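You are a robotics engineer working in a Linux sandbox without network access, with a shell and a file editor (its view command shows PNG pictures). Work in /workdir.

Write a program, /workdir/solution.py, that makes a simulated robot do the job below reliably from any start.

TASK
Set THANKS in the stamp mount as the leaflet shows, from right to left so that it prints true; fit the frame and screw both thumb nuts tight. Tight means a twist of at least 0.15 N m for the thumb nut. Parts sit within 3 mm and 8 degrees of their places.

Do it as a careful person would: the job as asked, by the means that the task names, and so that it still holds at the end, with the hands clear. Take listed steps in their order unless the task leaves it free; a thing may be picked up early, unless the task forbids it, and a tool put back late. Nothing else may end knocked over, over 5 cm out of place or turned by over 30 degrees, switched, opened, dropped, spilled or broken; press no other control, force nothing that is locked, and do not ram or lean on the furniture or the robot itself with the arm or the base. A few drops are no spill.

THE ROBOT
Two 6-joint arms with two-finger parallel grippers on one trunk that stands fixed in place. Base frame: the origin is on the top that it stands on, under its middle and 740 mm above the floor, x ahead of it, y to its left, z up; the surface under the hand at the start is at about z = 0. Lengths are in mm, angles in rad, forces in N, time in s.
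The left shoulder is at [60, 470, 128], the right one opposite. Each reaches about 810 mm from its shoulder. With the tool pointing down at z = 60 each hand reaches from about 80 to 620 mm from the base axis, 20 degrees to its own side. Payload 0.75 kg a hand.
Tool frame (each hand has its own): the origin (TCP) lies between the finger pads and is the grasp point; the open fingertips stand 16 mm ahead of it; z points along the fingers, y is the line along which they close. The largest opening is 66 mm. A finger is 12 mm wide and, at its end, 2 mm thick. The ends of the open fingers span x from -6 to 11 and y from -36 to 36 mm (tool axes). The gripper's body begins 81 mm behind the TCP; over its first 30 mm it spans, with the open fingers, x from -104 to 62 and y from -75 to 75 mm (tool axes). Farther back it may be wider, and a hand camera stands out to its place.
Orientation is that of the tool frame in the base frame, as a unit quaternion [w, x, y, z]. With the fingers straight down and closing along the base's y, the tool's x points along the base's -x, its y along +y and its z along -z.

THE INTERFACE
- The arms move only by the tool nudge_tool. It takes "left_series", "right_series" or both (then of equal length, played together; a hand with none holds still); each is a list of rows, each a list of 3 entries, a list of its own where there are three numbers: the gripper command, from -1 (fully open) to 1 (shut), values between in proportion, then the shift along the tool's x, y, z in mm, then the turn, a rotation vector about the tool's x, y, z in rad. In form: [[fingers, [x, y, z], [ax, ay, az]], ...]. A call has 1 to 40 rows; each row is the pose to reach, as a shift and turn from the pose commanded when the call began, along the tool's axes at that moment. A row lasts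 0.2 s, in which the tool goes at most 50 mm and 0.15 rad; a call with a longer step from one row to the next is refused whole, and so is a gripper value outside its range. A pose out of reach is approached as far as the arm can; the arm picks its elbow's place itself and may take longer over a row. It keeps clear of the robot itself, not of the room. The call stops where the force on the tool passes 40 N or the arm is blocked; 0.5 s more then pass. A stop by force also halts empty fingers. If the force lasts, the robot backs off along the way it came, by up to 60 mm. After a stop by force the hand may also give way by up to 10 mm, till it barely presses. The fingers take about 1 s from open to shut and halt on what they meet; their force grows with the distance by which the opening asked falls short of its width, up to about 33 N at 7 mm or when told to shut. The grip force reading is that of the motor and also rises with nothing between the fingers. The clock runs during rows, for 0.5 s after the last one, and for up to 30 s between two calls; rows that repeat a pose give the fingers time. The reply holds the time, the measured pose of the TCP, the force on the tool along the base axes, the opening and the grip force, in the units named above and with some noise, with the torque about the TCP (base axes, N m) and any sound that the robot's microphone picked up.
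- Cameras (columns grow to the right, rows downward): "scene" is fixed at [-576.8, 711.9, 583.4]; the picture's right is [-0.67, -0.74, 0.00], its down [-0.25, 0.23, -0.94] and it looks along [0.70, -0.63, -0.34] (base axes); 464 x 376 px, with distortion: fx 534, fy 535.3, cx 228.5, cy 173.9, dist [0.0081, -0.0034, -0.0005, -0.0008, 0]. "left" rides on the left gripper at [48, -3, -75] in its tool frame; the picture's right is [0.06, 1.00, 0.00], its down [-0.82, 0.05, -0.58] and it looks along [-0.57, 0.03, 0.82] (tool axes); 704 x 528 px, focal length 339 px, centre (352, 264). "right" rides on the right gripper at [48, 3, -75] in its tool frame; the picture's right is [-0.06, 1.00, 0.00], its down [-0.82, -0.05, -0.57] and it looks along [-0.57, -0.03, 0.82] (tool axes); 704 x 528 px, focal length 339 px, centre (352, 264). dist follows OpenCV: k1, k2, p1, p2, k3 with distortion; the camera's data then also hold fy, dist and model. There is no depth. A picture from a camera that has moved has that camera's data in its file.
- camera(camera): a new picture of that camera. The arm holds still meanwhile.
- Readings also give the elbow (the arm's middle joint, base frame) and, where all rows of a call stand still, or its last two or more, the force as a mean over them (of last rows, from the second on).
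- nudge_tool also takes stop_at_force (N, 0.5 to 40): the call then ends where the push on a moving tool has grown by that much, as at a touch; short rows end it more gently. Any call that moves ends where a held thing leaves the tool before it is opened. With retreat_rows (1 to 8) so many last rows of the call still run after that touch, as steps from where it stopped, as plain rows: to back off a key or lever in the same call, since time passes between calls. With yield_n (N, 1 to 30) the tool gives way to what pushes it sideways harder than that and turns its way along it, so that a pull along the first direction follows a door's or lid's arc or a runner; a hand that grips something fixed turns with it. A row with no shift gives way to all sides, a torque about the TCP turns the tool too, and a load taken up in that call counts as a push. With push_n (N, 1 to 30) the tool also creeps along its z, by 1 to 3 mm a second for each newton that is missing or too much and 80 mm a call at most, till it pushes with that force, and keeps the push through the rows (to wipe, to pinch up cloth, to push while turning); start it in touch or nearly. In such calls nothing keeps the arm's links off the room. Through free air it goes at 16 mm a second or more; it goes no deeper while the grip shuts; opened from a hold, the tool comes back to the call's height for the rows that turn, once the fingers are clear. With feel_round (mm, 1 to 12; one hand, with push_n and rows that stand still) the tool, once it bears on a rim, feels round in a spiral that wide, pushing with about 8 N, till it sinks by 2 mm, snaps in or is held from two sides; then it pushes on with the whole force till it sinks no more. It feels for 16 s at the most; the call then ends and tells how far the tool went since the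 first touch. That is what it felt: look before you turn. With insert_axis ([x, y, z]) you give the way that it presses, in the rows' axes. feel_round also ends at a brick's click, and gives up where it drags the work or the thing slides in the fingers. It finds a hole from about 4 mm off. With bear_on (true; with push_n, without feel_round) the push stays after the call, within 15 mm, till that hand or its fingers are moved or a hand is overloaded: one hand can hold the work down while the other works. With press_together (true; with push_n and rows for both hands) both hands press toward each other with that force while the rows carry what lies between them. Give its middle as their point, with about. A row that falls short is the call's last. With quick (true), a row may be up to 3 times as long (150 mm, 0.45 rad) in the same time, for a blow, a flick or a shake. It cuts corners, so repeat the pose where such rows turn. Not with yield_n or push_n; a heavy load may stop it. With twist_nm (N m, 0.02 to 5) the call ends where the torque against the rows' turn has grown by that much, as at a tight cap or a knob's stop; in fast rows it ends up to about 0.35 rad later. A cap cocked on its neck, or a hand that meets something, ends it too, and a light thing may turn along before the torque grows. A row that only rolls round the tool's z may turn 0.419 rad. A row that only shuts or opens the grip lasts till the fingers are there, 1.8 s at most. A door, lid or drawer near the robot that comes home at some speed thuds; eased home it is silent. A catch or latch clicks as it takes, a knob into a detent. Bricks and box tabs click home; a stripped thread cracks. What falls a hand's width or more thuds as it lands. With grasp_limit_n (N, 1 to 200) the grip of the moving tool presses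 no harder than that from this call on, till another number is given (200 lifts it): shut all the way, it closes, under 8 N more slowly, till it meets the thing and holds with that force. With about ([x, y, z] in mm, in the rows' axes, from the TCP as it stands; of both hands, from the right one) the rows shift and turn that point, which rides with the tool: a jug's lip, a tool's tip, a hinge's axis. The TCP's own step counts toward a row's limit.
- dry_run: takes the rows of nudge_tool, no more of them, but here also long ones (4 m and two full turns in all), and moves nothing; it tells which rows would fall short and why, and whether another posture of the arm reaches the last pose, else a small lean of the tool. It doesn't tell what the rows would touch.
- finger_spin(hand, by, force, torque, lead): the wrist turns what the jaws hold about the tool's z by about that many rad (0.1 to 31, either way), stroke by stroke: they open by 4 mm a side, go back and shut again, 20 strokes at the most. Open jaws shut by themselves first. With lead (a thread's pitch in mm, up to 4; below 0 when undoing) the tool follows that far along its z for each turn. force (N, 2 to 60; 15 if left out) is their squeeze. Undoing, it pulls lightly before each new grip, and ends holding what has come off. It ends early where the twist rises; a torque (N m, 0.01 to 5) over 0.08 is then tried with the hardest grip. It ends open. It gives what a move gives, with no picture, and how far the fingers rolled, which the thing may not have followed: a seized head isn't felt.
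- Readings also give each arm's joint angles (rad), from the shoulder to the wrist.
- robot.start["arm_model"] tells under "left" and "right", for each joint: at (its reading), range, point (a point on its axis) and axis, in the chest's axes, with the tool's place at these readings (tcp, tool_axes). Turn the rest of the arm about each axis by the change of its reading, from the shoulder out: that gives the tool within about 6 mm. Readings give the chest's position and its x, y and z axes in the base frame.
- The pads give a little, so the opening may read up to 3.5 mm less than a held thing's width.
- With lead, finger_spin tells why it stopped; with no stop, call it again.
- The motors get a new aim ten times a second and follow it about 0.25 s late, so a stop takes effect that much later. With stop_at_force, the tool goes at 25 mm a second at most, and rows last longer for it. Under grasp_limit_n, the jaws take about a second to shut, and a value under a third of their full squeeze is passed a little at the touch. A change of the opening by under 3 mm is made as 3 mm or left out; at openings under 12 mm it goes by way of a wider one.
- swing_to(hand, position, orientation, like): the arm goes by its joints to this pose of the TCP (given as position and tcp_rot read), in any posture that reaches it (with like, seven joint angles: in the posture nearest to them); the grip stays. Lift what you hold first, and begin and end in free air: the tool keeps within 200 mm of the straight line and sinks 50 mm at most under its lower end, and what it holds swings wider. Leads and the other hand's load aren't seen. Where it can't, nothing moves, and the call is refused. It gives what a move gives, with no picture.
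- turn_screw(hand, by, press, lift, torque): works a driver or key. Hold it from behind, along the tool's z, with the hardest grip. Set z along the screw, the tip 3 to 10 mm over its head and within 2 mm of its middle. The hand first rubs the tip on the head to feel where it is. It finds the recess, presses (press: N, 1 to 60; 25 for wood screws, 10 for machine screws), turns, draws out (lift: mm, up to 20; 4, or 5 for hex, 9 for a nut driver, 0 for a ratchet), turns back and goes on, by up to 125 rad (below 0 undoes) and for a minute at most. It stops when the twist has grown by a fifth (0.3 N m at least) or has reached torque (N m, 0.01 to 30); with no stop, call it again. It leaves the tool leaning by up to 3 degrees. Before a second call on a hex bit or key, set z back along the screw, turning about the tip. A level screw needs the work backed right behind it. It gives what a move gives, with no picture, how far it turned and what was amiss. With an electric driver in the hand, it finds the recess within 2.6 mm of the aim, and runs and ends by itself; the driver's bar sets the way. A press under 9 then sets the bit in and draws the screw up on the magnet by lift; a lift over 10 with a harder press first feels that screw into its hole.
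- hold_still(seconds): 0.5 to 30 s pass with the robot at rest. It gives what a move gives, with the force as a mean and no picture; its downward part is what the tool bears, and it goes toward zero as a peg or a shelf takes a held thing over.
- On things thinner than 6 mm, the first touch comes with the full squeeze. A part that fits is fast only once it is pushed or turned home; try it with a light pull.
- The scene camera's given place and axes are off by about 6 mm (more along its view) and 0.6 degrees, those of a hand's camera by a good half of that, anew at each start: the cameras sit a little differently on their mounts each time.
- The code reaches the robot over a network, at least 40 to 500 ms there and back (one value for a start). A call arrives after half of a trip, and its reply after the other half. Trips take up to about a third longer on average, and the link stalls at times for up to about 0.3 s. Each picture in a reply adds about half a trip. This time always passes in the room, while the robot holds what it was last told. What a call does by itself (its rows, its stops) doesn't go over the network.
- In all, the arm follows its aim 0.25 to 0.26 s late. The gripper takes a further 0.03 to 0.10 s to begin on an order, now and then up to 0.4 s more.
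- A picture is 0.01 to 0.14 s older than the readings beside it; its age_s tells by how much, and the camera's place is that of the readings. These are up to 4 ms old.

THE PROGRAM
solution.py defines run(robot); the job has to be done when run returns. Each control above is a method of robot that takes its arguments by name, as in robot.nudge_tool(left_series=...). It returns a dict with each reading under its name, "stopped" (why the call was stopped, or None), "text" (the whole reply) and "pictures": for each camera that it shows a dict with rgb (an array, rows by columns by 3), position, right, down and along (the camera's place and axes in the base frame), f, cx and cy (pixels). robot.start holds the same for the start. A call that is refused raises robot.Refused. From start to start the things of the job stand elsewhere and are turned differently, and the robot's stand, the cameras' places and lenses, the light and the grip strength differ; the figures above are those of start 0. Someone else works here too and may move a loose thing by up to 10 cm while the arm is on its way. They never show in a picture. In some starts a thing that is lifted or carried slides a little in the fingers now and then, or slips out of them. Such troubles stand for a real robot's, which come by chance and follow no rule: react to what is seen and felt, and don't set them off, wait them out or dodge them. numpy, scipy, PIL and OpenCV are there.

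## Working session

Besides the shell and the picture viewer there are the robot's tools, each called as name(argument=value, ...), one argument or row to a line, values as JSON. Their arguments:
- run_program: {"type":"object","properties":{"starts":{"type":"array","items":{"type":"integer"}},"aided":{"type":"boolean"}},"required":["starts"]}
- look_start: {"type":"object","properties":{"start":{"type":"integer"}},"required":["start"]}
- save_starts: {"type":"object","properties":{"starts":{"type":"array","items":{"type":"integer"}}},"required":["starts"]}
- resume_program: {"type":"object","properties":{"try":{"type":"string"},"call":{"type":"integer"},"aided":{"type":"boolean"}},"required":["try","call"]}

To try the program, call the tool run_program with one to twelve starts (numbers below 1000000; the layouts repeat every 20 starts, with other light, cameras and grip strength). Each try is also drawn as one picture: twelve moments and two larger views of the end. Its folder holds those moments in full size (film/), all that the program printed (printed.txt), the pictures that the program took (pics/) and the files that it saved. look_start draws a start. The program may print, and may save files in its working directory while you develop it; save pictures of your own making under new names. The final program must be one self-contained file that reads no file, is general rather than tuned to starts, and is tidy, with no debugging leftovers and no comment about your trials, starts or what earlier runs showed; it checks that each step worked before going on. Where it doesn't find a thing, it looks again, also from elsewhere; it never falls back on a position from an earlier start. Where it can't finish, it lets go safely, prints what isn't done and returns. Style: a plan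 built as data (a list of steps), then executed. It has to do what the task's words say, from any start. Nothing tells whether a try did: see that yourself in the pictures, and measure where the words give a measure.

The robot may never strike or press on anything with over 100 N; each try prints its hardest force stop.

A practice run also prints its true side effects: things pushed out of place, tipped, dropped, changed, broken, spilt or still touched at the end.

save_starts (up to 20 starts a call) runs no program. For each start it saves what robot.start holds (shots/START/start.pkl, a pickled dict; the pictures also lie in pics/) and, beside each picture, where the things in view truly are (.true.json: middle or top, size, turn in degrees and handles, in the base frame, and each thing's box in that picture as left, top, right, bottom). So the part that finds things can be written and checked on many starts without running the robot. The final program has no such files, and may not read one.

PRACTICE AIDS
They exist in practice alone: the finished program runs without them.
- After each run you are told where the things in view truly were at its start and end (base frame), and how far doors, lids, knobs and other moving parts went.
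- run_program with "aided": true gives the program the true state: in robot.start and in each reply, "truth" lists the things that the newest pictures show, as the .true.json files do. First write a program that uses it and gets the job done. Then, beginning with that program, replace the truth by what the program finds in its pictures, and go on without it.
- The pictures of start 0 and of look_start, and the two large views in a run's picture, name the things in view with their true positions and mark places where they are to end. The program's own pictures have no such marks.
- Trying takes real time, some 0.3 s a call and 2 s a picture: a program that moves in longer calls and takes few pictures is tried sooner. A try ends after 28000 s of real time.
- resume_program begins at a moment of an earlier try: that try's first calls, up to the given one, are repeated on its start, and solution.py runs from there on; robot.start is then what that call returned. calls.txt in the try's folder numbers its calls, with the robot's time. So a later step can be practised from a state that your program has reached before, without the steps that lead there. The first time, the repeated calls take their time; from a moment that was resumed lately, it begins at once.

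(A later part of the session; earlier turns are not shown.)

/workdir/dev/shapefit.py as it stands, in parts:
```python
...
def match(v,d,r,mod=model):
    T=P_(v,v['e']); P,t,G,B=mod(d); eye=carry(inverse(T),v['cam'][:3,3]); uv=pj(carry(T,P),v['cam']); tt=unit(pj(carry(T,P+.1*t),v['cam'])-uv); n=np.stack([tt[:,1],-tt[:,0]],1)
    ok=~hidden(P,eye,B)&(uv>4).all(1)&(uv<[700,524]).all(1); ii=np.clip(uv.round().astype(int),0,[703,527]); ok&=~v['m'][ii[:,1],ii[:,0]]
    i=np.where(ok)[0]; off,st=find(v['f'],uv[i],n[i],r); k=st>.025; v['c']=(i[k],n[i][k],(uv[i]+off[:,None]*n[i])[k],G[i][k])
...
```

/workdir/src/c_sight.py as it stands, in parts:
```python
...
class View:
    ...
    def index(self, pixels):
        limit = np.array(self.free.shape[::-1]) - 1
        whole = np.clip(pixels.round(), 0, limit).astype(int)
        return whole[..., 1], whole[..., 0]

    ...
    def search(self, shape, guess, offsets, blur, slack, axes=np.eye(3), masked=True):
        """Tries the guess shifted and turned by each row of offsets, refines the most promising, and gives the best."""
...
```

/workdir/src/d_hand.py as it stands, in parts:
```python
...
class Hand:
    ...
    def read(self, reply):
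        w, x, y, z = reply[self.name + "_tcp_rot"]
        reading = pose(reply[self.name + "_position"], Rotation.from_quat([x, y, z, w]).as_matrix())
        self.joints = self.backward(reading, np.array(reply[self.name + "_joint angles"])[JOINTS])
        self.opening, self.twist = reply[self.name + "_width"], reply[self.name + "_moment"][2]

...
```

```bash
cd /workdir; n=$(grep -n "STEP.*fit frame" runs/020_start2/notes.txt | head -1 | cut -d: -f1); tail -n +$n runs/020_start2/notes.txt | cut -c1-230 | head -190
```

```text
[198 p43 331s] ==== STEP 8 fit frame
[198 p43 331s] approach frame right 0.00 <240.5 -123.0 20.9 y-90.2 t-0.2,-0.3> direct
[202 p44 342s] spot frame <240.0 -120.0 12.3 y-0.2 t0.3,0.1> 211 1.00 ['241,-117,14/-90/0']
[205 p44 347s] take frame (-0.1 0.6 0.6 | -0.1 -0.1 0.1) 41.00 32.50
[210 p45 357s] held frame (0.8 -0.2 -0.1 | -0.2 0.2 -0.3) 165 0.85 <333.6 -73.3 58.1 y179.3 t-0.0,-0.1> ['334,-70,61/90/1'] 41.00
[210 p45 357s] mount (0.1 -1.7 0.1 | -0.1 0.4 -0.2) 255 0.76
[212 p46 360s] held frame (0.0 -0.1 -0.2 | -0.1 0.1 -0.0) 164 0.85 <335.2 -75.9 47.9 y179.3 t0.4,-0.1> ['336,-72,50/90/1'] 41.00
[212 p46 360s] mount (0.0 -1.7 0.2 | -0.1 0.1 -0.3) 240 0.76
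[213 p46 363s]   lower (0.8 0.8 9.6 | 0.2 -0.3 0.3) [0.8, -0.2, 2.4] ['335,-72,47/90/1']
[214 p46 364s]   lower (0.4 -0.0 6.5 | 0.1 -0.2 0.3) [3.0, 2.5, 3.0] ['335,-71,44/90/1']
[215 p46 366s]   lower (-0.0 -0.5 3.2 | 0.1 -0.2 0.3) [3.4, 1.5, 4.6] ['335,-71,40/90/1']
[216 p46 367s]   lower (0.1 0.2 -0.5 | 0.2 -0.2 0.2) [1.2, 1.0, 2.4] ['335,-71,37/90/1']
[216 p46 367s] frame let go (0.4 0.2 8.1 | 0.2 0.2 0.2) ['335,-71,37/90/1']
[219 p47 370s] mount (0.3 -1.6 0.1 | -0.0 -0.1 -0.2) 349 0.80
[219 p47 370s]    fitted T <-0.4 -47.7 17.9 y-90.2 t-0.1,0.1> 39 1.00 True ['335,-119,32/-90/0']
[219 p47 370s]    fitted H <-0.1 -28.9 17.9 y-90.2 t0.0,0.3> 56 0.93 True ['335,-100,32/-90/0']
[219 p47 370s]    fitted A <-0.0 -10.9 20.7 y-89.9 t-0.0,0.1> 46 0.96 False ['336,-82,32/-90/0']
[219 p47 370s]    fitted N <-0.1 9.4 17.9 y-89.8 t-0.0,-0.1> 60 1.00 True ['336,-62,32/90/0']
[219 p47 370s]    fitted K <0.1 28.5 17.6 y-89.9 t0.0,0.2> 55 0.95 True ['336,-43,32/-90/0']
[219 p47 370s]    fitted S <-0.1 47.8 18.0 y-90.3 t-0.0,0.0> 47 0.92 True ['336,-24,32/-90/0']
[219 p47 370s]    fitted frame <-0.5 0.1 26.1 y-179.8 t-0.0,0.1> 128 0.97 True ['335,-72,28/90/0']
[219 p47 370s] ==== STEP 9 fit first nut
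[219 p47 370s] approach first nut right 0.00 <159.9 68.7 18.9 y0.0 t0.1,0.2> direct
[222 p48 377s] spot first nut <156.8 68.4 0.3 y-0.0 t0.2,0.0> 66 0.75 ['155,70,6/95/0', '427,-10,6/83/0']
[225 p48 382s] take first nut (-0.2 0.3 0.0 | 0.1 0.1 0.1) 24.80 33.10
[226 p48 384s] REPLY nudge_tool stopped in row 6 (right hand): the held thing left the tool; the commanded pose is now the measured one ['stopped in row 6 (right hand): the held thing left the tool; the commanded pose is now the m
[226 p48 384s] TROUBLE fit first nut the right hand did not get through its move: stopped in row 6 (right hand): the held thing left the tool; the commanded pose is now the measured one
[228 p48 386s] ==== STEP 10 fit first nut
[228 p48 386s] approach first nut right 0.00 <160.2 68.4 19.1 y0.0 t0.0,0.0> direct
[231 p49 389s] found first nut <158.0 57.0 -0.3 y0.0 t0.1,-0.0> 0.70 ['156,59,6/100/0', '427,-10,6/83/0']
[231 p49 389s] spot first nut <158.0 57.0 -0.3 y0.0 t0.2,-0.0> 65 0.74 ['156,59,6/100/0', '427,-10,6/83/0']
[231 p49 389s] approach first nut right 0.00 <161.4 57.0 18.5 y0.0 t0.0,0.0> direct
[235 p50 393s] spot first nut <158.3 56.9 -0.1 y-0.0 t-0.1,0.0> 68 0.77 ['156,59,6/100/0', '427,-10,6/83/0']
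[238 p50 398s] take first nut (-0.3 -0.0 0.2 | -0.1 0.0 0.0) 24.40 32.80
[242 p51 405s] held first nut (0.2 0.0 0.0 | -0.1 0.2 0.0) 65 0.93 <335.7 18.6 61.3 y89.4 t0.1,0.4> ['335,22,67/-170/0', '427,-10,6/83/0'] 24.40
[242 p51 405s] mount (0.6 -1.1 0.4 | -0.0 -0.1 -0.2) 123 0.85
[244 p52 407s] held first nut (-0.0 0.0 -0.0 | -0.0 0.1 0.0) 67 0.96 <337.6 16.8 44.3 y89.1 t0.1,0.2> ['336,20,50/-171/0', '427,-10,6/83/0'] 24.40
[244 p52 407s] mount (0.6 -1.4 0.4 | -0.0 -0.0 -0.2) 111 0.90
[245 p52 410s]   lower (-0.1 -1.0 6.9 | -0.2 0.1 -0.1) [10.7, 19.1, 1.3] ['337,21,48/-171/0', '427,-10,6/83/0']
[246 p52 411s]   lower (-0.5 -0.7 4.4 | -0.1 -0.0 -0.0) [6.9, 13.8, -1.0] ['337,20,46/-171/0', '427,-10,6/83/0']
[247 p52 412s]   lower (0.1 0.1 0.6 | 0.1 -0.2 -0.4) [1.7, 5.9, 2.9] ['336,21,42/-170/0', '427,-10,6/83/0']
[249 p52 422s] stroke 3.07 <337.6 15.1 52.9 y-87.4 t-0.2,0.7> 24.30 ([3.0, 5.2, 2.6], [0.21, -0.33, 0.08]) 34.61 ['336,23,41/16/0', '427,-10,6/83/0'] ['335,-69,20/-90/0']
[250 p52 423s] ==== STEP 11 tighten first nut
[253 p53 426s] mount (-0.1 -0.4 0.7 | 0.1 0.2 -0.4) 592 0.83
[253 p53 426s]    fitted K <0.2 28.2 17.4 y-90.1 t-0.0,-0.3> 55 0.95 True ['336,-42,32/-90/0']
[253 p53 426s]    fitted S <-0.0 47.8 17.8 y-90.8 t-0.1,0.2> 45 0.88 True ['336,-22,32/-90/0']
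[253 p53 426s]    fitted frame <-0.4 0.1 25.9 y-179.8 t0.0,0.1> 184 0.98 True ['335,-70,28/90/0']
[253 p53 426s]    fitted first nut <-0.2 92.8 35.6 y90.0 t-0.0,0.1> 70 0.80 False ['336,23,41/16/0', '427,-10,6/83/0']
[257 p53 440s] grip (0.3 1.2 1.3 | -0.0 -0.1 -0.2) ['336,23,41/16/0', '427,-10,6/83/0'] ['335,-69,20/-90/0']
[260 p53 452s] stroke 5.19 <337.5 15.5 53.0 y-87.5 t-0.0,0.3> 24.30 ([5.3, 10.0, 3.8], [-0.04, 0.0, 0.06]) 34.82 ['336,23,40/78/0', '427,-10,6/83/0'] ['336,-69,20/-90/0']
[266 p53 467s] grip (0.2 -1.0 0.5 | 0.2 -0.1 0.0) ['336,23,40/78/0', '427,-10,6/83/0'] ['336,-69,20/-90/0']
[269 p53 481s] stroke 5.17 <337.6 15.4 54.2 y-87.1 t-0.1,0.2> 24.30 ([5.2, 8.9, 8.4], [0.05, -0.03, 0.05]) 34.00 ['336,23,39/140/0', '427,-10,6/83/0'] ['336,-69,20/-90/0']
[275 p53 496s] grip (0.0 0.6 1.4 | 0.1 0.1 0.0) ['336,23,39/140/0', '427,-10,6/83/0'] ['336,-69,20/-90/0']
[278 p53 508s] stroke 5.18 <336.1 14.9 52.2 y-87.4 t-0.1,0.2> 24.30 ([6.9, 13.4, 9.2], [-0.4, 0.17, 0.08]) 33.17 ['334,23,38/-159/0', '427,-10,6/83/0'] ['334,-69,20/-90/0']
[284 p53 522s] grip (0.2 -0.6 0.8 | 0.0 0.2 0.2) ['334,23,38/-159/0', '427,-10,6/83/0'] ['334,-69,20/-90/0']
[287 p53 535s] stroke 5.17 <337.3 16.2 52.3 y-87.2 t0.0,0.3> 24.40 ([4.0, 6.1, 3.9], [-0.04, -0.16, 0.06]) 32.35 ['336,23,38/-99/0', '427,-10,6/83/0'] ['336,-69,20/-90/0']
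[293 p53 550s] grip (0.2 0.1 -0.3 | 0.1 -0.0 -0.1) ['336,23,38/-99/0', '427,-10,6/83/0'] ['336,-69,20/-90/0']
[296 p53 562s] stroke 5.18 <336.0 14.9 50.8 y-87.1 t-0.3,0.2> 24.40 ([0.2, -0.6, 3.1], [0.19, -0.1, 0.03]) 31.52 ['334,23,37/-39/0', '427,-10,6/83/0'] ['334,-69,20/-90/0']
[302 p53 576s] grip (-0.4 0.8 0.4 | -0.1 0.0 -0.1) ['334,23,37/-39/0', '427,-10,6/83/0'] ['334,-69,20/-90/0']
[305 p53 590s] stroke 5.18 <336.9 16.0 50.9 y-87.3 t0.2,0.5> 24.40 ([6.8, 11.8, 6.1], [-0.04, 0.05, 0.03]) 30.70 ['335,23,36/21/0', '427,-10,6/83/0'] ['335,-69,20/-90/0']
[311 p53 604s] settle off (0.1 0.7 3.0 | 0.1 0.1 0.0)
[313 p53 607s] grip (-0.1 0.1 -1.4 | -0.2 0.0 -0.1) ['335,23,36/21/0', '427,-10,6/83/0'] ['335,-69,20/-90/0']
[316 p53 615s] REPLY nudge_tool stopped in row 26 (right hand): the torque grew by the amount asked; the commanded pose is now the measured one ['stopped in row 26 (right hand): the torque grew by the amount asked; the commanded p
[316 p53 615s] stroke 3.46 <340.0 18.9 53.7 y11.0 t0.5,-0.1> 24.40 ([-4.0, -5.1, -2.0], [0.23, -0.18, -0.15]) 30.15 ['335,22,37/179/1', '427,-10,6/83/0'] ['335,-69,21/-90/1']
[317 p53 616s] tighten 0.20 24.30 ['335,22,37/178/1', '427,-10,6/83/0'] ['335,-70,21/-90/1']
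[318 p53 616s] tighten 0.25 24.30 ['336,22,37/177/1', '427,-10,6/83/0'] ['335,-70,21/-90/1']
[319 p53 617s] tighten 0.30 24.30 ['336,22,37/175/1', '427,-10,6/83/0'] ['335,-70,21/-91/1']
[325 p53 629s] grip (0.4 0.6 0.6 | -0.2 0.1 0.1) ['336,22,35/175/0', '427,-10,6/83/0'] ['335,-70,20/-90/0']
[328 p53 632s] REPLY nudge_tool stopped in row 2 (right hand): the torque grew by the amount asked; the commanded pose is now the measured one ['stopped in row 2 (right hand): the torque grew by the amount asked; the commanded pos
[328 p53 632s] stroke 0.04 <334.1 16.4 49.5 y-152.2 t0.3,0.1> 24.90 ([-1.0, 1.7, 0.6], [-0.15, -0.01, -0.19]) 30.15 ['335,22,35/174/0', '427,-10,6/83/0'] ['335,-70,20/-90/0']
[329 p53 633s] tighten 0.21 24.80 ['335,22,35/174/0', '427,-10,6/83/0'] ['335,-70,20/-90/0']
[330 p53 634s] tighten 0.29 24.80 ['335,22,35/174/0', '427,-10,6/83/0'] ['335,-70,20/-90/0']
[337 p54 647s] mount (-0.5 -1.7 0.5 | 0.1 0.1 -0.3) 611 0.86
[337 p54 647s]    fitted K <0.1 28.0 17.4 y-90.2 t-0.1,-0.0> 54 0.93 True ['335,-43,32/-90/0']
[337 p54 647s]    fitted S <-0.0 47.7 17.8 y-90.6 t-0.0,0.2> 44 0.86 True ['335,-23,32/-90/0']
[337 p54 647s]    fitted frame <-0.4 0.1 25.9 y-179.8 t0.0,0.1> 182 0.97 True ['334,-71,28/90/0']
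[337 p54 647s]    fitted first nut <-0.1 93.0 30.4 y90.0 t-0.0,0.1> 71 0.81 True ['335,22,35/174/0', '427,-10,6/83/0']
[337 p54 647s] ==== STEP 12 fit second nut
[337 p54 647s] approach second nut right 1.52 <429.8 -13.1 18.9 y60.0 t2.2,3.9> relay
[341 p55 658s] spot second nut <427.5 -14.3 0.4 y0.0 t-0.1,-0.0> 67 0.76 ['335,22,35/174/0', '427,-10,6/83/0']
[344 p55 663s] take second nut (0.3 -0.6 -0.2 | -0.1 -0.0 -0.0) 24.60 32.70
[344 p55 663s] relay <240.0 8.0 0.0 y0.0 t0.0,0.0>
[348 p56 669s] held second nut (0.6 0.1 -0.2 | 0.2 -0.2 -0.0) 66 0.93 <239.7 8.7 31.2 y0.1 t-0.1,-0.3> ['335,22,35/174/0', '239,11,38/83/0'] 24.60
[350 p56 672s]   lower (0.7 -0.8 0.1 | 0.1 0.0 -0.1) [-0.5, 2.5, 9.4] ['335,22,35/174/0', '239,10,6/83/0']
[352 p56 676s] approach second nut right 0.00 <242.5 10.1 18.8 y59.9 t-0.0,0.1> direct
[355 p57 678s] spot second nut <240.6 7.3 0.3 y-0.0 t-0.1,-0.0> 65 0.74 ['335,22,35/174/0', '239,10,6/83/0']
[358 p57 683s] take second nut (-0.2 -0.5 -0.9 | 0.1 -0.1 -0.0) 24.60 33.20
[362 p58 688s] held second nut (0.2 -0.5 -0.0 | -0.1 0.0 -0.0) 56 0.76 <333.9 -165.0 66.0 y29.6 t0.1,-0.1> ['335,22,35/174/0', '336,-162,72/112/0'] 24.60
[362 p58 688s] mount (-0.7 -1.6 0.1 | -0.4 0.0 -0.3) 536 0.76
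[364 p59 692s] held second nut (-0.1 -0.1 0.2 | -0.0 0.1 -0.0) 59 0.81 <332.1 -166.4 46.5 y29.2 t0.0,0.5> ['335,22,35/174/0', '334,-163,52/112/1'] 24.60
[364 p59 692s] mount (-0.7 -1.4 0.3 | -0.3 0.0 -0.3) 527 0.77
[365 p59 695s]   lower (-0.7 1.0 8.4 | -0.1 -0.0 0.2) [1.3, 1.8, 4.4] ['335,22,35/174/0', '333,-162,50/112/0']
[366 p59 696s]   lower (-0.4 0.8 5.3 | -0.1 -0.0 0.2) [1.4, 1.7, 4.8] ['335,22,35/174/0', '333,-162,47/112/0']
[367 p59 698s]   lower (-0.1 1.1 3.6 | 0.0 -0.1 0.2) [1.6, -0.9, 6.6] ['335,22,35/174/0', '333,-162,45/112/0']
[368 p59 699s]   lower (0.2 0.6 0.0 | 0.0 -0.1 0.2) [2.6, 2.0, 6.2] ['335,22,35/174/0', '334,-162,41/112/0']
[370 p59 706s] stroke 3.28 <334.2 -169.0 54.2 y-99.5 t0.2,0.3> 24.40 ([5.0, 4.2, 7.5], [-0.28, 0.22, 0.08]) 34.58 ['336,23,35/174/0', '336,-161,41/-79/0'] ['336,-69,20/-90/0']
[371 p59 707s] ==== STEP 13 tighten second nut
[375 p60 715s] mount (0.7 -0.0 0.2 | -0.3 -0.1 0.1) 649 0.82
[375 p60 715s]    fitted T <-0.4 -47.6 17.7 y-89.6 t-0.1,0.0> 41 0.93 True ['336,-117,32/-90/0']
[375 p60 715s]    fitted H <-0.2 -31.8 21.4 y-90.1 t0.1,0.0> 58 0.97 False ['336,-99,32/-90/0']
[375 p60 715s]    fitted A <-0.2 -9.7 17.6 y-90.1 t0.0,0.1> 40 0.83 True ['336,-80,32/-90/0']
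[375 p60 715s]    fitted frame <-0.3 -0.0 25.8 y-179.8 t-0.0,-0.1> 165 1.00 True ['336,-70,28/90/0']
[375 p60 715s]    fitted second nut <-0.3 -91.8 36.9 y30.0 t-0.0,-0.1> 68 0.77 False ['336,23,35/174/0', '336,-161,41/-79/0']
[377 p60 724s] grip (-0.1 0.4 -0.2 | 0.1 0.3 -0.1) ['336,23,35/174/0', '336,-161,41/-79/0'] ['336,-69,20/-90/0']
[380 p60 739s] stroke 5.18 <334.4 -168.6 56.4 y-99.7 t0.1,0.2> 24.50 ([3.0, 3.9, 7.9], [-0.31, 0.2, 0.08]) 36.03 ['336,23,35/174/0', '336,-161,40/-17/0'] ['336,-69,20/-90/0']
[386 p60 754s] grip (-0.2 -0.8 0.2 | 0.0 -0.0 -0.2) ['336,23,35/174/0', '336,-161,40/-17/0'] ['336,-69,20/-90/0']
[389 p60 768s] stroke 5.16 <334.3 -169.1 55.3 y-99.6 t0.0,-0.1> 24.80 ([3.7, 3.3, 7.8], [-0.25, 0.31, 0.04]) 35.21 ['336,23,35/174/0', '336,-161,39/46/0'] ['336,-69,20/-90/0']
[395 p60 783s] grip (0.1 -0.4 -0.2 | 0.1 -0.1 -0.2) ['336,23,35/174/0', '336,-161,39/46/0'] ['336,-69,20/-90/0']
[398 p60 798s] stroke 5.17 <334.4 -169.1 54.8 y-99.8 t0.0,0.1> 24.80 ([0.5, -0.3, 8.3], [-0.09, -0.04, 0.1]) 34.38 ['336,23,35/174/0', '336,-161,38/109/0'] ['336,-69,20/-90/0']
[404 p60 812s] grip (0.2 0.8 0.6 | 0.1 -0.3 -0.2) ['336,23,35/174/0', '336,-161,38/109/0'] ['336,-69,20/-90/0']
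[407 p60 828s] stroke 5.18 <334.4 -168.6 53.6 y-100.1 t-0.4,0.1> 24.80 ([1.5, 1.7, 8.1], [-0.21, 0.13, 0.02]) 33.56 ['336,23,35/174/0', '336,-161,37/172/0'] ['336,-69,20/-90/0']
[413 p60 843s] grip (0.5 0.3 -0.1 | -0.1 0.2 0.1) ['336,23,35/174/0', '336,-161,37/172/0'] ['336,-69,20/-90/0']
[416 p60 859s] stroke 5.17 <334.2 -168.8 53.4 y-99.8 t0.0,0.3> 24.80 ([2.6, 3.7, 8.7], [-0.34, 0.09, 0.1]) 32.74 ['336,23,35/174/0', '336,-161,37/-124/0'] ['336,-69,20/-90/0']
[422 p60 873s] grip (0.4 0.4 -0.5 | 0.1 -0.1 0.2) ['336,23,35/174/0', '336,-161,37/-124/0'] ['336,-69,20/-90/0']
[425 p60 888s] stroke 5.17 <334.5 -167.9 53.2 y-99.8 t-0.1,0.3> 24.30 ([1.1, 2.5, 8.2], [-0.24, 0.12, 0.05]) 31.92 ['336,23,35/174/0', '336,-161,36/-55/0'] ['336,-69,20/-90/0']
[431 p60 902s] grip (-0.2 -0.0 0.5 | 0.2 0.0 0.1) ['336,23,35/174/0', '336,-161,36/-55/0'] ['336,-69,20/-90/0']
[434 p60 913s] REPLY nudge_tool stopped in row 26 (right hand): the torque grew by the amount asked; the commanded pose is now the measured one ['stopped in row 26 (right hand): the torque grew by the amount asked; the commanded p
[434 p60 913s] stroke 3.53 <338.5 -166.1 51.9 y-6.0 t0.4,0.3> 24.30 ([-2.5, -2.6, -1.9], [0.24, -0.12, -0.25]) 31.35 ['334,22,35/175/0', '336,-161,36/101/0'] ['335,-70,20/-90/0']
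[435 p60 914s] tighten 0.14 24.30 ['335,23,35/174/0', '336,-161,36/100/0'] ['335,-69,20/-90/0']
[436 p60 915s] tighten 0.33 24.30 ['336,23,35/174/0', '335,-161,36/99/0'] ['336,-69,20/-90/0']
[442 p60 927s] grip (-0.2 -0.8 -0.5 | 0.2 0.4 0.0) ['336,23,35/174/0', '335,-161,35/99/0'] ['336,-69,20/-90/0']
[445 p60 930s] REPLY nudge_tool stopped in row 2 (right hand): the torque grew by the amount asked; the commanded pose is now the measured one ['stopped in row 2 (right hand): the torque grew by the amount asked; the commanded pos
[445 p60 930s] stroke 0.03 <331.8 -165.9 51.8 y-164.7 t0.3,-0.1> 24.40 ([-3.2, -2.8, -1.7], [0.25, -0.11, -0.15]) 31.35 ['336,23,35/174/0', '336,-161,35/95/0'] ['336,-69,20/-90/0']
[446 p60 931s] tighten 0.36 24.40 ['336,23,35/174/0', '336,-161,35/95/0'] ['336,-69,20/-90/0']
[451 p61 938s] mount (0.4 -0.1 0.2 | -0.3 0.1 -0.0) 641 0.82
[451 p61 938s]    fitted T <-0.3 -47.6 17.6 y-89.9 t-0.1,0.1> 39 1.00 True ['336,-117,32/-90/0']
[451 p61 938s]    fitted H <-0.2 -31.8 21.5 y-90.0 t0.1,-0.0> 59 0.98 False ['336,-99,32/-90/0']
[451 p61 938s]    fitted A <-0.1 -9.6 17.6 y-90.2 t0.0,0.1> 44 0.92 True ['336,-80,32/-90/0']
[451 p61 938s]    fitted frame <-0.3 -0.1 25.9 y-179.8 t-0.1,-0.1> 165 1.00 True ['336,-70,28/90/0']
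[451 p61 938s]    fitted second nut <-0.3 -92.0 31.9 y30.0 t-0.0,-0.1> 74 0.84 False ['336,23,35/174/0', '336,-161,35/95/0']
[454 p62 947s] mount (0.6 -0.1 0.5 | 0.0 0.2 -0.0) 658 0.77
[454 p62 947s]    fitted K <0.2 28.2 17.4 y-90.1 t-0.0,-0.3> 55 0.95 True ['336,-42,32/-90/0']
[454 p62 947s]    fitted S <0.0 47.7 17.8 y-90.5 t-0.0,0.1> 42 0.82 True ['336,-22,32/-90/0']
[454 p62 947s]    fitted frame <-0.3 -0.1 25.6 y-179.7 t-0.0,0.1> 164 0.98 True ['336,-70,28/90/0']
[454 p62 947s]    fitted first nut <-0.1 92.9 30.6 y90.0 t-0.0,0.1> 72 0.82 True ['336,23,35/174/0', '336,-161,35/95/0']
[457 p63 955s] mount (0.6 -0.3 -0.1 | -0.2 -0.0 -0.0) 709 0.82
[457 p63 955s]    fitted T <-0.3 -47.7 17.7 y-89.7 t-0.0,0.1> 40 1.00 True ['336,-117,32/-90/0']
[457 p63 955s]    fitted H <-0.1 -31.7 21.4 y-89.9 t-0.0,-0.0> 57 0.95 False ['336,-99,32/-90/0']
[457 p63 955s]    fitted frame <-0.3 -0.2 25.9 y-179.8 t-0.0,-0.0> 165 1.00 True ['336,-70,28/90/0']
[457 p63 955s]    fitted second nut <-0.3 -91.9 31.7 y30.0 t-0.0,-0.1> 73 0.83 False ['336,23,35/174/0', '336,-161,35/95/0']
[460 p64 963s] mount (0.4 -0.8 0.4 | -0.1 0.2 -0.0) 574 0.79
[460 p64 963s]    fitted T <-0.9 -41.8 25.8 y-90.4 t-0.1,0.0> 32 0.73 False ['336,-117,32/-90/0']
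[460 p64 963s]    fitted H <-0.0 -25.7 21.2 y-90.2 t-0.0,-0.2> 45 0.98 False ['336,-99,32/-90/0']
[460 p64 963s]    fitted A <-0.1 -9.9 17.6 y-89.9 t0.0,0.0> 43 0.91 True ['336,-80,32/-90/0']
[460 p64 963s]    fitted N <0.1 9.3 17.9 y-89.9 t0.0,0.1> 60 1.00 True ['336,-61,32/90/0']
[460 p64 963s]    fitted K <0.2 28.2 17.7 y-90.3 t-0.0,0.2> 58 1.00 True ['336,-42,32/-90/0']
[460 p64 963s]    fitted S <0.0 48.7 20.9 y-90.1 t-0.0,-0.0> 50 0.98 False ['336,-22,32/-90/0']
[460 p64 963s]    fitted frame <-0.3 0.3 26.0 y-179.7 t0.0,-0.1> 137 1.00 True ['336,-70,28/90/0']
[460 p64 963s]    fitted first nut <-0.1 92.1 33.9 y90.0 t-0.0,0.0> 15 1.00 False ['336,23,35/174/0', '336,-161,35/95/0']
[463 p65 972s] mount (0.6 0.3 -0.3 | -0.4 -0.1 -0.0) 558 0.78
[463 p65 972s]    fitted T <-0.3 -48.0 17.8 y-90.0 t-0.1,0.1> 41 0.93 True ['336,-117,32/-90/0']
[463 p65 972s]    fitted H <-0.0 -28.9 18.1 y-90.0 t-0.0,-0.2> 60 1.00 True ['336,-99,32/-90/0']
[463 p65 972s]    fitted A <-0.1 -9.9 17.7 y-90.0 t0.0,0.0> 44 0.92 True ['336,-80,32/-90/0']
[463 p65 972s]    fitted N <0.0 9.3 17.7 y-89.9 t-0.1,0.0> 57 0.95 True ['336,-61,32/90/0']
[463 p65 972s]    fitted K <0.1 28.6 17.6 y-89.8 t0.0,0.2> 56 0.97 True ['336,-42,32/-90/0']
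[463 p65 972s]    fitted S <0.0 47.8 17.9 y-90.4 t-0.0,0.1> 47 0.92 True ['336,-22,32/-90/0']
[463 p65 972s]    fitted frame <-0.2 -0.4 26.5 y-179.7 t0.0,-0.4> 138 1.00 True ['336,-70,28/90/0']
[463 p65 972s]    fitted second nut <-0.2 -91.5 29.9 y30.0 t-0.0,0.0> 16 0.94 False ['336,23,35/174/0', '336,-161,35/95/0']
[463 p65 972s] TROUBLE tighten second nut not seen at its seat: second nut
[463 p65 972s] ==== STEP 14 tighten second nut
[465 p66 976s] mount (0.6 0.2 -0.1 | -0.4 -0.0 -0.0) 678 0.89
[465 p66 976s]    fitted T <-0.2 -47.8 17.6 y-89.9 t-0.1,0.0> 41 0.93 True ['336,-117,32/-90/0']
[465 p66 976s]    fitted H <-0.0 -31.9 21.4 y-90.0 t-0.0,-0.1> 60 1.00 False ['336,-99,32/-90/0']
[465 p66 976s]    fitted frame <-0.2 -0.4 26.1 y-179.8 t-0.1,-0.3> 165 1.00 True ['336,-70,28/90/0']
[465 p66 976s]    fitted second nut <-0.2 -92.2 31.6 y30.0 t-0.0,-0.1> 73 0.83 False ['336,23,35/174/0', '336,-161,35/95/0']
[467 p66 984s] grip (0.5 0.1 -0.7 | 0.0 -0.0 -0.1) ['336,23,35/174/0', '336,-161,35/95/0'] ['336,-69,20/-90/0']
[470 p66 987s] REPLY nudge_tool stopped in row 2 (right hand): the torque grew by the amount asked; the commanded pose is now the measured one ['stopped in row 2 (right hand): the torque grew by the amount asked; the commanded pos
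[470 p66 987s] stroke 0.03 <332.0 -166.2 52.4 y-164.2 t0.2,0.1> 24.40 ([-0.1, 0.6, -1.2], [0.17, -0.18, -0.24]) 31.58 ['334,23,35/175/0', '336,-161,35/92/0'] ['335,-69,20/-89/0']
[471 p66 988s] tighten 0.19 24.30 ['334,23,35/175/0', '336,-161,35/92/0'] ['335,-69,20/-90/0']
[472 p66 988s] tighten 0.31 24.30 ['336,23,35/174/0', '336,-161,35/91/0'] ['336,-69,20/-90/0']
[477 p66 995s] grip (0.4 0.5 -0.3 | 0.1 0.4 0.1) ['336,23,35/174/0', '335,-161,35/91/0'] ['336,-69,20/-90/0']
[480 p66 998s] REPLY nudge_tool stopped in row 3 (right hand): the torque grew by the amount asked; the commanded pose is now the measured one ['stopped in row 3 (right hand): the torque grew by the amount asked; the commanded pos
[480 p66 998s] stroke 0.07 <332.3 -166.2 52.2 y-166.3 t0.7,0.2> 24.30 ([-3.2, -2.9, -1.8], [0.18, -0.19, -0.16]) 31.57 ['334,22,35/175/0', '336,-162,35/90/0'] ['335,-70,20/-89/0']
[481 p66 998s] tighten 0.21 24.30 ['334,22,35/175/0', '336,-162,35/90/0'] ['335,-70,20/-90/0']
[482 p66 999s] tighten 0.36 24.30 ['336,23,35/174/0', '335,-161,35/89/0'] ['336,-69,20/-90/0']
[487 p67 1006s] mount (0.5 -0.3 -0.4 | -0.4 -0.1 -0.2) 682 0.88
[487 p67 1006s]    fitted T <-0.2 -47.9 17.6 y-90.0 t-0.1,0.0> 40 1.00 True ['335,-118,32/-90/0']
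[487 p67 1006s]    fitted H <-0.1 -31.9 21.4 y-90.1 t-0.0,-0.1> 58 0.97 False ['336,-99,32/-90/0']
[487 p67 1006s]    fitted A <-0.1 -9.7 17.5 y-89.9 t0.0,0.1> 43 0.90 True ['336,-80,32/-90/0']
[487 p67 1006s]    fitted frame <-0.2 -0.5 26.1 y-179.7 t-0.0,-0.3> 163 0.99 True ['336,-70,28/90/0']
[487 p67 1006s]    fitted second nut <-0.2 -92.2 31.5 y30.0 t-0.0,-0.1> 74 0.84 False ['336,23,35/174/0', '335,-161,35/89/0']
[490 p68 1016s] mount (0.2 -0.8 0.8 | 0.0 0.2 -0.2) 621 0.73
[490 p68 1016s]    fitted K <0.2 28.1 17.3 y-90.4 t-0.1,-0.2> 56 0.97 True ['336,-42,32/-90/0']
[490 p68 1016s]    fitted S <0.1 47.7 17.7 y-90.6 t-0.1,0.1> 44 0.86 True ['336,-23,32/-90/0']
[490 p68 1016s]    fitted frame <-0.3 0.0 25.6 y-179.7 t-0.0,0.1> 164 0.98 True ['336,-70,28/90/0']
[490 p68 1016s]    fitted first nut <-0.1 92.9 30.2 y90.0 t-0.0,0.1> 77 0.88 True ['336,23,35/174/0', '335,-161,35/89/0']
[493 p69 1024s] mount (0.3 -0.1 -0.2 | -0.2 -0.1 -0.0) 704 0.81
[493 p69 1024s]    fitted T <-0.3 -48.0 17.7 y-89.6 t-0.0,0.0> 40 1.00 True ['335,-118,32/-90/0']
[493 p69 1024s]    fitted H <0.0 -32.0 21.4 y-90.2 t0.0,-0.1> 56 0.93 False ['336,-99,32/-90/0']
[493 p69 1024s]    fitted frame <-0.2 -0.5 26.0 y-179.7 t-0.0,-0.1> 164 0.99 True ['336,-70,28/90/0']
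```

```bash
cd /workdir; cat > dev/brief.py <<'E'
"""brief.py RUN [starts]: one line per start: per step seconds, pecks(p), relay(R), slides(s), settle retries(o), troubles"""
import sys,glob,re
run=int(sys.argv[1]); 
for d in sorted(glob.glob(f'/workdir/runs/{run:03d}_start*'),key=lambda d:int(d.split('start')[-1])):
    s=d.split('start')[-1]
    if sys.argv[2:] and s not in sys.argv[2:]: continue
    try: L=open(d+'/notes.txt').read().splitlines()
    except OSError: continue
    steps=[]; tr=[]
    for l in L:
        m=re.match(r'\[(\d+) p(\d+) (\d+)s\] (.*)',l)
        if not m: tr.append('   '+l[:150]); continue
        t,x=int(m[3]),m[4]
        if x.startswith('==== STEP'):
            w=x.split(); steps.append(dict(n=w[2],name=(w[3][:2] if w[3]!='fit' else '')+(w[4][:2] if len(w)>4 and w[3]!='check' else ''),t=t,held=0,R=0,s=[],o=0,h='',tw=[]))
            continue
        if not steps: continue
        c=steps[-1]
        if x.startswith('approach'): c['h']+=x.split(' left ')[1:] and 'l' or 'r'
        if x.startswith('held'):
            c['held']+=1; v=list(map(float,re.search(r'\((.*?)\)',x)[1].replace('|','').split()))
            if max(map(abs,v[:3]))>1.9 or max(map(abs,v[3:]))>4: c['s'].append('%.0f,%.0f,%.0f/%.0f'%(*v[:3],max(map(abs,v[3:]))))
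        if x.startswith('relay'): c['R']+=1
        if x.startswith('settle off'): c['o']+=1
        if x.startswith('TROUBLE'): tr.append(f'   #{c["n"]} c{m[1]} p{m[2]} '+x[8:].replace('did not get through its move: ','').replace('; the commanded pose is now the measured one','')[:130])
        if x.startswith('REPLY') and 'sound' in x: tr.append(f'   #{c["n"]} c{m[1]} '+x[x.index('sound')-10:][:70])
        if x.startswith('END'): cpu=x.split()[-1]
    out=[]
    for a,b in zip(steps,steps[1:]):
        p=a['held']-a['R']-1
        out.append(a['name']+(':'+a['h'] if a['h'] not in('','r') else '')+('R'*a['R'])+(f' p{p}' if p>1 else '')+(f' o{a["o"]}' if a['o']>1 else '')+(' s'+';'.join(a['s']) if a['s'] else ''))
    print(f'{s}: {t}s cpu{cpu} |',' | '.join(out)); print(*tr,sep='\n',end='\n' if tr else '')
E
python3 dev/brief.py 20; ls -la --time-style=full-iso runs/020_start2/{notes.txt,pics/000_left.png} runs/020_start10/notes.txt runs/018_start*/notes.txt | cut -c30-; grep -n "fell short\|short by" -B6 runs/020_start10/notes.txt | cut -c1-700
```

```text
2: 1270s cpu150.38 | su | T:lrR | H | A:rr | N | K:l s0,0,-3/0 | S:l | ch | fr | fi | fi:rr | tifi | se:rrR | tise | tise | tise | tise | tise
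   #9 c226 p48 fit first nut the right hand stopped in row 6 (right hand): the held thing left the tool
   #13 c463 p65 tighten second nut not seen at its seat: second nut
   #14 c499 p71 tighten second nut not seen at its seat: second nut
   #15 c535 p77 tighten second nut not seen at its seat: second nut
   #16 c571 p83 tighten second nut not seen at its seat: second nut
   #17 c607 p89 tighten second nut not seen at its seat: second nut
10: 1597s cpu130.23 | su | T | H s0,-1,-2/0 | A:lrR p2 | N | K | S:lrR s-0,-1,3/2 | ch | fr | fi:l | fi | tifi o2 | se | tise | ch | tifi | tifi | tifi | ch
   #9 c257 p53 fit first nut the left hand it fell short
   #14 c472 p65 check T H A N K S frame first nut second nut not seen at its seat: first nut
   #15 c522 p71 tighten first nut not seen at its seat: first nut
   #16 c681 p77 tighten first nut not seen at its seat: first nut
97 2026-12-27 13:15:46.472021769 +0000 runs/018_start10/notes.txt
50 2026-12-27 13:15:13.750390476 +0000 runs/018_start11/notes.txt
44 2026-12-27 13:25:58.890213255 +0000 runs/018_start13/notes.txt
53 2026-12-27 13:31:12.373980378 +0000 runs/018_start14/notes.txt
73 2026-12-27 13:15:45.217908107 +0000 runs/018_start2/notes.txt
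06 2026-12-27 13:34:42.574328935 +0000 runs/018_start3/notes.txt
90 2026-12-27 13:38:17.878046703 +0000 runs/018_start4/notes.txt
27 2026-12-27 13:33:20.530551852 +0000 runs/018_start5/notes.txt
20 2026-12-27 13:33:25.831429433 +0000 runs/018_start6/notes.txt
41 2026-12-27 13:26:49.913037440 +0000 runs/018_start7/notes.txt
64 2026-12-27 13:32:42.168868802 +0000 runs/018_start8/notes.txt
20 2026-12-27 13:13:48.902776877 +0000 runs/018_start9/notes.txt
49 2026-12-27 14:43:08.137078949 +0000 runs/020_start10/notes.txt
20 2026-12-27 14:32:25.961073127 +0000 runs/020_start2/notes.txt
29 1970-01-01 00:00:00.000000000 +0000 runs/020_start2/pics/000_left.png
190-[250 p52 500s] mount (-0.9 -1.6 0.2 | 0.3 -0.5 0.2) 510 0.79
191-[252 p53 504s] held first nut (0.2 -0.1 -0.6 | -0.0 0.1 0.0) 57 0.81 <340.0 22.3 44.7 y-89.7 t-0.3,-0.3> ['334,22,51/105/1', '265,-259,6/41/0'] 24.30
192-[252 p53 504s] mount (-0.9 -1.8 0.1 | 0.2 -0.5 0.2) 439 0.70
193-[253 p53 507s]   lower (-0.6 -0.5 5.7 | -0.1 0.0 -0.2) [0.4, -2.2, 3.1] ['333,21,48/105/1', '265,-259,6/41/0']
194-[254 p53 508s]   lower (0.0 -0.5 2.6 | -0.0 0.0 -0.2) [0.6, -1.7, 4.2] ['333,21,45/105/1', '265,-259,6/41/0']
195-[255 p53 510s]   lower (-0.3 -0.2 -0.6 | -0.0 0.0 -0.2) [1.8, -2.6, 6.0] ['334,21,41/105/0', '265,-259,6/41/0']
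196:[257 p53 519s] REPLY nudge_tool None ['left hand out of reach, approached as far as the arm can: row 19 (row 19: joint 6 at its end (1 is at the shoulder); short by 2.0 mm and 0.087 rad)']
197:[257 p53 519s] TROUBLE fit first nut the left hand did not get through its move: it fell short
```

```bash
cd /workdir; grep -v "fitted [THANKS] \|mount (" runs/020_start10/notes.txt | awk '/STEP 14/{f=1} f' | sed "s/REPLY nudge_tool stopped in \(row [0-9]*\).*/REPLY \1/" | cut -c1-200 | head -90
```

```text
[460 p61 1109s] ==== STEP 14 check T H A N K S frame first nut second nut
[463 p62 1119s]    fitted frame <-0.4 0.8 25.8 y179.8 t0.1,0.1> 164 0.99 True ['335,-69,28/89/0']
[463 p62 1119s]    fitted first nut <0.3 92.3 29.7 y-90.0 t0.0,-0.0> 49 0.56 False ['336,23,35/92/0', '334,-161,35/112/0']
[466 p63 1129s]    fitted frame <-0.4 0.8 25.5 y179.8 t0.0,-0.1> 156 0.99 True ['335,-69,28/89/0']
[466 p63 1129s]    fitted second nut <0.1 -91.8 30.9 y90.0 t0.0,-0.0> 66 0.75 True ['336,23,35/92/0', '334,-161,35/112/0']
[469 p64 1139s]    fitted frame <-0.4 0.9 26.1 y179.8 t-0.0,0.1> 134 0.99 True ['335,-69,28/89/0']
[469 p64 1139s]    fitted first nut <0.1 92.4 37.1 y-90.0 t-0.0,-0.0> 12 0.63 False ['336,23,35/92/0', '334,-161,35/112/0']
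[472 p65 1149s]    fitted frame <-0.4 -0.0 26.4 y179.8 t0.1,-0.1> 130 0.99 True ['335,-69,28/89/0']
[472 p65 1149s]    fitted second nut <0.1 -91.8 29.4 y90.0 t0.0,0.0> 15 1.00 False ['336,23,35/92/0', '334,-161,35/112/0']
[472 p65 1149s] TROUBLE check T H A N K S frame first nut second nut not seen at its seat: first nut
[472 p65 1149s] ==== STEP 15 tighten first nut
[475 p66 1159s]    fitted frame <-0.4 0.9 26.1 y179.8 t0.1,0.5> 162 0.98 True ['335,-69,28/89/0']
[475 p66 1159s]    fitted first nut <0.3 92.4 29.1 y-90.0 t0.0,0.0> 33 0.49 False ['336,23,35/92/0', '334,-161,35/112/0']
[479 p66 1175s] grip (-0.7 -0.4 0.9 | -0.0 0.1 0.0) ['336,23,35/92/0', '334,-161,35/112/0'] ['335,-69,20/-91/0']
[482 p66 1178s] REPLY row 2
[482 p66 1178s] stroke 0.04 <337.7 22.4 49.7 y-150.7 t0.5,0.3> 24.50 ([3.8, 8.0, 4.6], [0.32, 0.0, -0.17]) 30.05 ['336,23,35/98/0', '336,-161,35/112/0'] ['336,-69,20/-90/0']
[483 p66 1179s] tighten 0.09 24.50 ['336,23,35/99/0', '336,-161,35/112/0'] ['336,-69,20/-90/0']
[484 p66 1180s] tighten 0.13 24.50 ['336,23,35/99/0', '336,-161,35/112/0'] ['336,-69,20/-90/0']
[485 p66 1182s] tighten 0.16 24.30 ['336,23,35/98/0', '336,-161,35/112/0'] ['336,-69,20/-90/0']
[486 p66 1183s] tighten 0.19 24.30 ['336,23,35/97/0', '336,-161,35/112/0'] ['336,-69,20/-90/0']
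[487 p66 1184s] tighten 0.23 24.30 ['336,23,35/95/0', '336,-161,35/112/0'] ['336,-69,20/-90/0']
[488 p66 1185s] tighten 0.29 24.30 ['336,23,35/94/0', '336,-161,35/112/0'] ['336,-69,20/-90/0']
[493 p66 1192s] grip (0.0 -0.5 -0.2 | -0.1 -0.0 -0.1) ['336,23,35/94/0', '336,-161,35/112/0'] ['336,-69,20/-90/0']
[496 p66 1196s] REPLY row 2
[496 p66 1196s] stroke 0.04 <337.1 22.2 51.1 y-150.3 t0.1,0.1> 24.50 ([-0.1, 0.6, 0.4], [0.31, -0.07, -0.18]) 30.04 ['336,23,35/99/0', '336,-161,35/112/0'] ['336,-69,20/-90/0']
[497 p66 1197s] tighten 0.08 24.50 ['336,23,35/99/0', '336,-161,35/112/0'] ['336,-69,20/-90/0']
[498 p66 1198s] tighten 0.18 24.50 ['336,23,35/99/0', '336,-161,35/112/0'] ['336,-69,20/-90/0']
[499 p66 1199s] tighten 0.18 24.30 ['336,23,35/98/0', '336,-161,35/112/0'] ['336,-69,20/-90/0']
[500 p66 1200s] tighten 0.23 24.30 ['336,23,35/97/0', '336,-161,35/112/0'] ['336,-69,20/-90/0']
[501 p66 1202s] tighten 0.24 24.30 ['336,23,35/95/0', '336,-161,35/112/0'] ['336,-69,20/-90/0']
[502 p66 1202s] tighten 0.23 24.30 ['336,23,35/94/0', '336,-161,35/112/0'] ['336,-69,20/-90/0']
[503 p66 1204s] tighten 0.22 24.30 ['336,23,35/92/0', '334,-161,35/112/0'] ['335,-69,20/-91/0']
[504 p66 1205s] tighten 0.27 24.30 ['336,23,35/91/0', '334,-161,35/112/0'] ['335,-69,20/-91/0']
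[505 p66 1206s] tighten 0.32 24.30 ['336,23,35/89/0', '334,-161,35/112/0'] ['335,-69,20/-91/0']
[511 p67 1220s]    fitted frame <-0.5 0.8 26.1 y179.8 t0.0,0.6> 163 0.99 True ['335,-69,28/89/0']
[511 p67 1220s]    fitted first nut <0.0 92.3 29.6 y-90.0 t0.0,-0.0> 42 0.48 False ['336,23,35/89/0', '334,-161,35/112/0']
[513 p68 1224s]    fitted frame <-0.5 0.7 26.0 y179.8 t0.0,0.6> 162 0.98 True ['335,-69,28/89/0']
[513 p68 1224s]    fitted first nut <0.3 92.4 29.0 y-90.0 t0.0,0.0> 39 0.57 False ['336,23,35/89/0', '334,-161,35/112/0']
[516 p69 1234s]    fitted frame <-0.4 0.5 25.7 y179.8 t0.0,0.0> 154 0.97 True ['335,-69,28/89/0']
[516 p69 1234s]    fitted second nut <0.0 -92.0 31.0 y90.0 t0.0,-0.0> 60 0.68 False ['336,23,35/89/0', '334,-161,35/112/0']
[519 p70 1244s]    fitted frame <-0.4 1.0 26.2 y179.8 t-0.0,0.3> 135 0.99 True ['335,-69,28/89/0']
[519 p70 1244s]    fitted first nut <0.2 91.9 30.0 y-90.0 t0.0,-0.0> 13 1.00 False ['336,23,35/89/0', '334,-161,35/112/0']
[522 p71 1254s]    fitted frame <-0.4 0.3 26.4 y179.8 t0.1,0.1> 128 0.98 True ['335,-69,28/89/0']
[522 p71 1254s]    fitted second nut <0.1 -91.7 29.8 y90.0 t0.0,0.0> 13 1.00 False ['336,23,35/89/0', '334,-161,35/112/0']
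[522 p71 1254s] TROUBLE tighten first nut not seen at its seat: first nut
[522 p71 1254s] ==== STEP 16 tighten first nut
[525 p72 1265s]    fitted frame <-0.4 -0.3 26.4 y179.8 t-0.0,0.4> 149 0.91 True ['335,-69,28/89/0']
[525 p72 1265s]    fitted first nut <-0.0 92.0 28.1 y-90.0 t-0.0,-0.0> 30 0.44 False ['336,23,35/89/0', '334,-161,35/112/0']
[529 p72 1281s] grip (0.2 -1.1 -0.4 | -0.1 0.2 -0.1) ['336,23,35/89/0', '334,-161,35/112/0'] ['335,-69,20/-91/0']
[532 p72 1285s] REPLY row 2
[532 p72 1285s] stroke 0.06 <338.4 22.9 50.6 y-151.5 t0.4,0.4> 25.00 ([0.0, -0.2, 1.4], [0.35, -0.08, -0.23]) 30.03 ['336,23,35/93/0', '336,-161,35/112/0'] ['336,-69,20/-90/0']
[533 p72 1286s] tighten 0.17 25.00 ['336,23,35/93/0', '336,-161,35/112/0'] ['336,-69,20/-90/0']
[534 p72 1287s] tighten 0.17 24.80 ['336,23,35/93/0', '336,-161,35/112/0'] ['336,-69,20/-90/0']
[535 p72 1288s] tighten 0.11 24.60 ['336,23,35/93/0', '336,-161,35/112/0'] ['336,-69,20/-90/0']
[536 p72 1289s] tighten 0.11 24.50 ['336,23,35/93/0', '336,-161,35/112/0'] ['336,-69,20/-90/0']
[537 p72 1290s] tighten 0.18 24.30 ['336,23,35/93/0', '336,-161,35/112/0'] ['336,-69,20/-90/0']
[538 p72 1291s] tighten 0.26 24.30 ['336,23,35/93/0', '336,-161,35/112/0'] ['336,-69,20/-90/0']
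[539 p72 1292s] tighten 0.25 24.30 ['336,23,35/92/0', '336,-161,35/112/0'] ['336,-69,20/-90/0']
[540 p72 1293s] tighten 0.29 24.30 ['336,23,35/90/0', '335,-161,35/112/0'] ['335,-69,20/-90/0']
[545 p72 1301s] grip (-0.2 -0.4 -1.5 | 0.1 0.1 -0.1) ['336,23,35/90/0', '334,-161,35/112/0'] ['335,-69,20/-90/0']
[548 p72 1305s] REPLY row 2
[548 p72 1305s] stroke 0.04 <338.0 22.6 50.8 y-150.1 t0.2,0.5> 25.00 ([0.3, -0.6, -0.5], [0.34, -0.06, -0.21]) 30.02 ['336,23,35/95/0', '336,-161,35/112/0'] ['336,-69,20/-90/0']
[549 p72 1306s] tighten 0.17 24.80 ['336,23,35/95/0', '336,-161,35/112/0'] ['336,-69,20/-90/0']
[550 p72 1307s] tighten 0.17 24.60 ['336,23,35/95/0', '336,-161,35/112/0'] ['336,-69,20/-90/0']
[551 p72 1308s] tighten 0.14 24.50 ['336,23,35/95/0', '336,-161,35/112/0'] ['336,-69,20/-90/0']
[552 p72 1309s] tighten 0.09 24.50 ['336,23,35/94/0', '336,-161,35/112/0'] ['336,-69,20/-90/0']
[557 p72 1317s] grip (-0.4 0.0 1.5 | -0.0 0.0 -0.1) ['336,23,35/94/0', '336,-161,35/112/0'] ['336,-69,20/-90/0']
[560 p72 1321s] REPLY row 3
[560 p72 1321s] stroke 0.21 <336.9 22.9 47.6 y-160.1 t0.2,0.3> 24.30 ([0.8, 1.6, 1.2], [0.22, -0.06, -0.21]) 29.99 ['336,23,35/94/0', '336,-161,35/112/0'] ['336,-69,20/-90/0']
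[561 p72 1322s] tighten 0.23 24.30 ['336,23,35/94/0', '336,-161,35/112/0'] ['336,-69,20/-90/0']
[562 p72 1323s] tighten 0.27 24.30 ['336,23,35/92/0', '334,-161,35/112/0'] ['335,-69,20/-90/0']
[563 p72 1324s] tighten 0.26 24.30 ['336,23,35/91/0', '334,-161,35/112/0'] ['335,-69,20/-91/0']
[564 p72 1325s] tighten 0.32 24.30 ['336,23,35/89/0', '334,-161,35/112/0'] ['335,-69,20/-91/0']
[569 p72 1333s] grip (-0.3 -1.2 -0.2 | 0.2 -0.2 0.0) ['336,23,35/89/0', '334,-161,35/112/0'] ['335,-69,20/-91/0']
[572 p72 1337s] REPLY row 2
[572 p72 1337s] stroke 0.04 <338.2 22.7 49.8 y-150.9 t0.1,0.3> 24.80 ([0.4, -0.3, 1.0], [0.35, -0.04, -0.25]) 29.98 ['336,23,35/95/0', '336,-161,35/112/0'] ['336,-69,20/-90/0']
[573 p72 1338s] tighten 0.15 24.80 ['336,23,35/95/0', '336,-161,35/112/0'] ['336,-69,20/-90/0']
[574 p72 1339s] tighten 0.13 24.60 ['336,23,35/95/0', '336,-161,35/112/0'] ['336,-69,20/-90/0']
[575 p72 1340s] tighten 0.06 24.50 ['336,23,35/95/0', '336,-161,35/112/0'] ['336,-69,20/-90/0']
[580 p72 1348s] grip (-0.1 -0.4 -0.4 | 0.1 -0.1 -0.2) ['336,23,35/95/0', '336,-161,35/112/0'] ['336,-69,20/-90/0']
[583 p72 1351s] REPLY row 2
[583 p72 1351s] stroke 0.05 <337.5 22.2 50.8 y-150.7 t0.2,0.3> 24.50 ([-0.4, -1.7, 0.8], [0.33, -0.09, -0.12]) 29.98 ['336,23,35/100/0', '336,-161,35/112/0'] ['336,-69,20/-90/0']
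[584 p72 1352s] tighten 0.16 24.50 ['336,23,35/100/0', '336,-161,35/112/0'] ['336,-69,20/-90/0']
[585 p72 1353s] tighten 0.15 24.30 ['336,23,35/99/0', '336,-161,35/112/0'] ['336,-69,20/-90/0']
[586 p72 1354s] tighten 0.21 24.30 ['336,23,35/98/0', '336,-161,35/112/0'] ['336,-69,20/-90/0']
[587 p72 1355s] tighten 0.19 24.30 ['336,23,35/97/0', '336,-161,35/112/0'] ['336,-69,20/-90/0']
[588 p72 1356s] tighten 0.25 24.30 ['336,23,35/95/0', '336,-161,35/112/0'] ['336,-69,20/-90/0']
[589 p72 1357s] tighten 0.25 24.30 ['336,23,35/94/0', '336,-161,35/112/0'] ['336,-69,20/-90/0']
[590 p72 1358s] tighten 0.23 24.30 ['336,23,35/92/0', '334,-161,35/112/0'] ['335,-69,20/-90/0']
[591 p72 1360s] tighten 0.23 24.30 ['336,23,35/91/0', '334,-161,35/112/0'] ['335,-69,20/-91/0']
```

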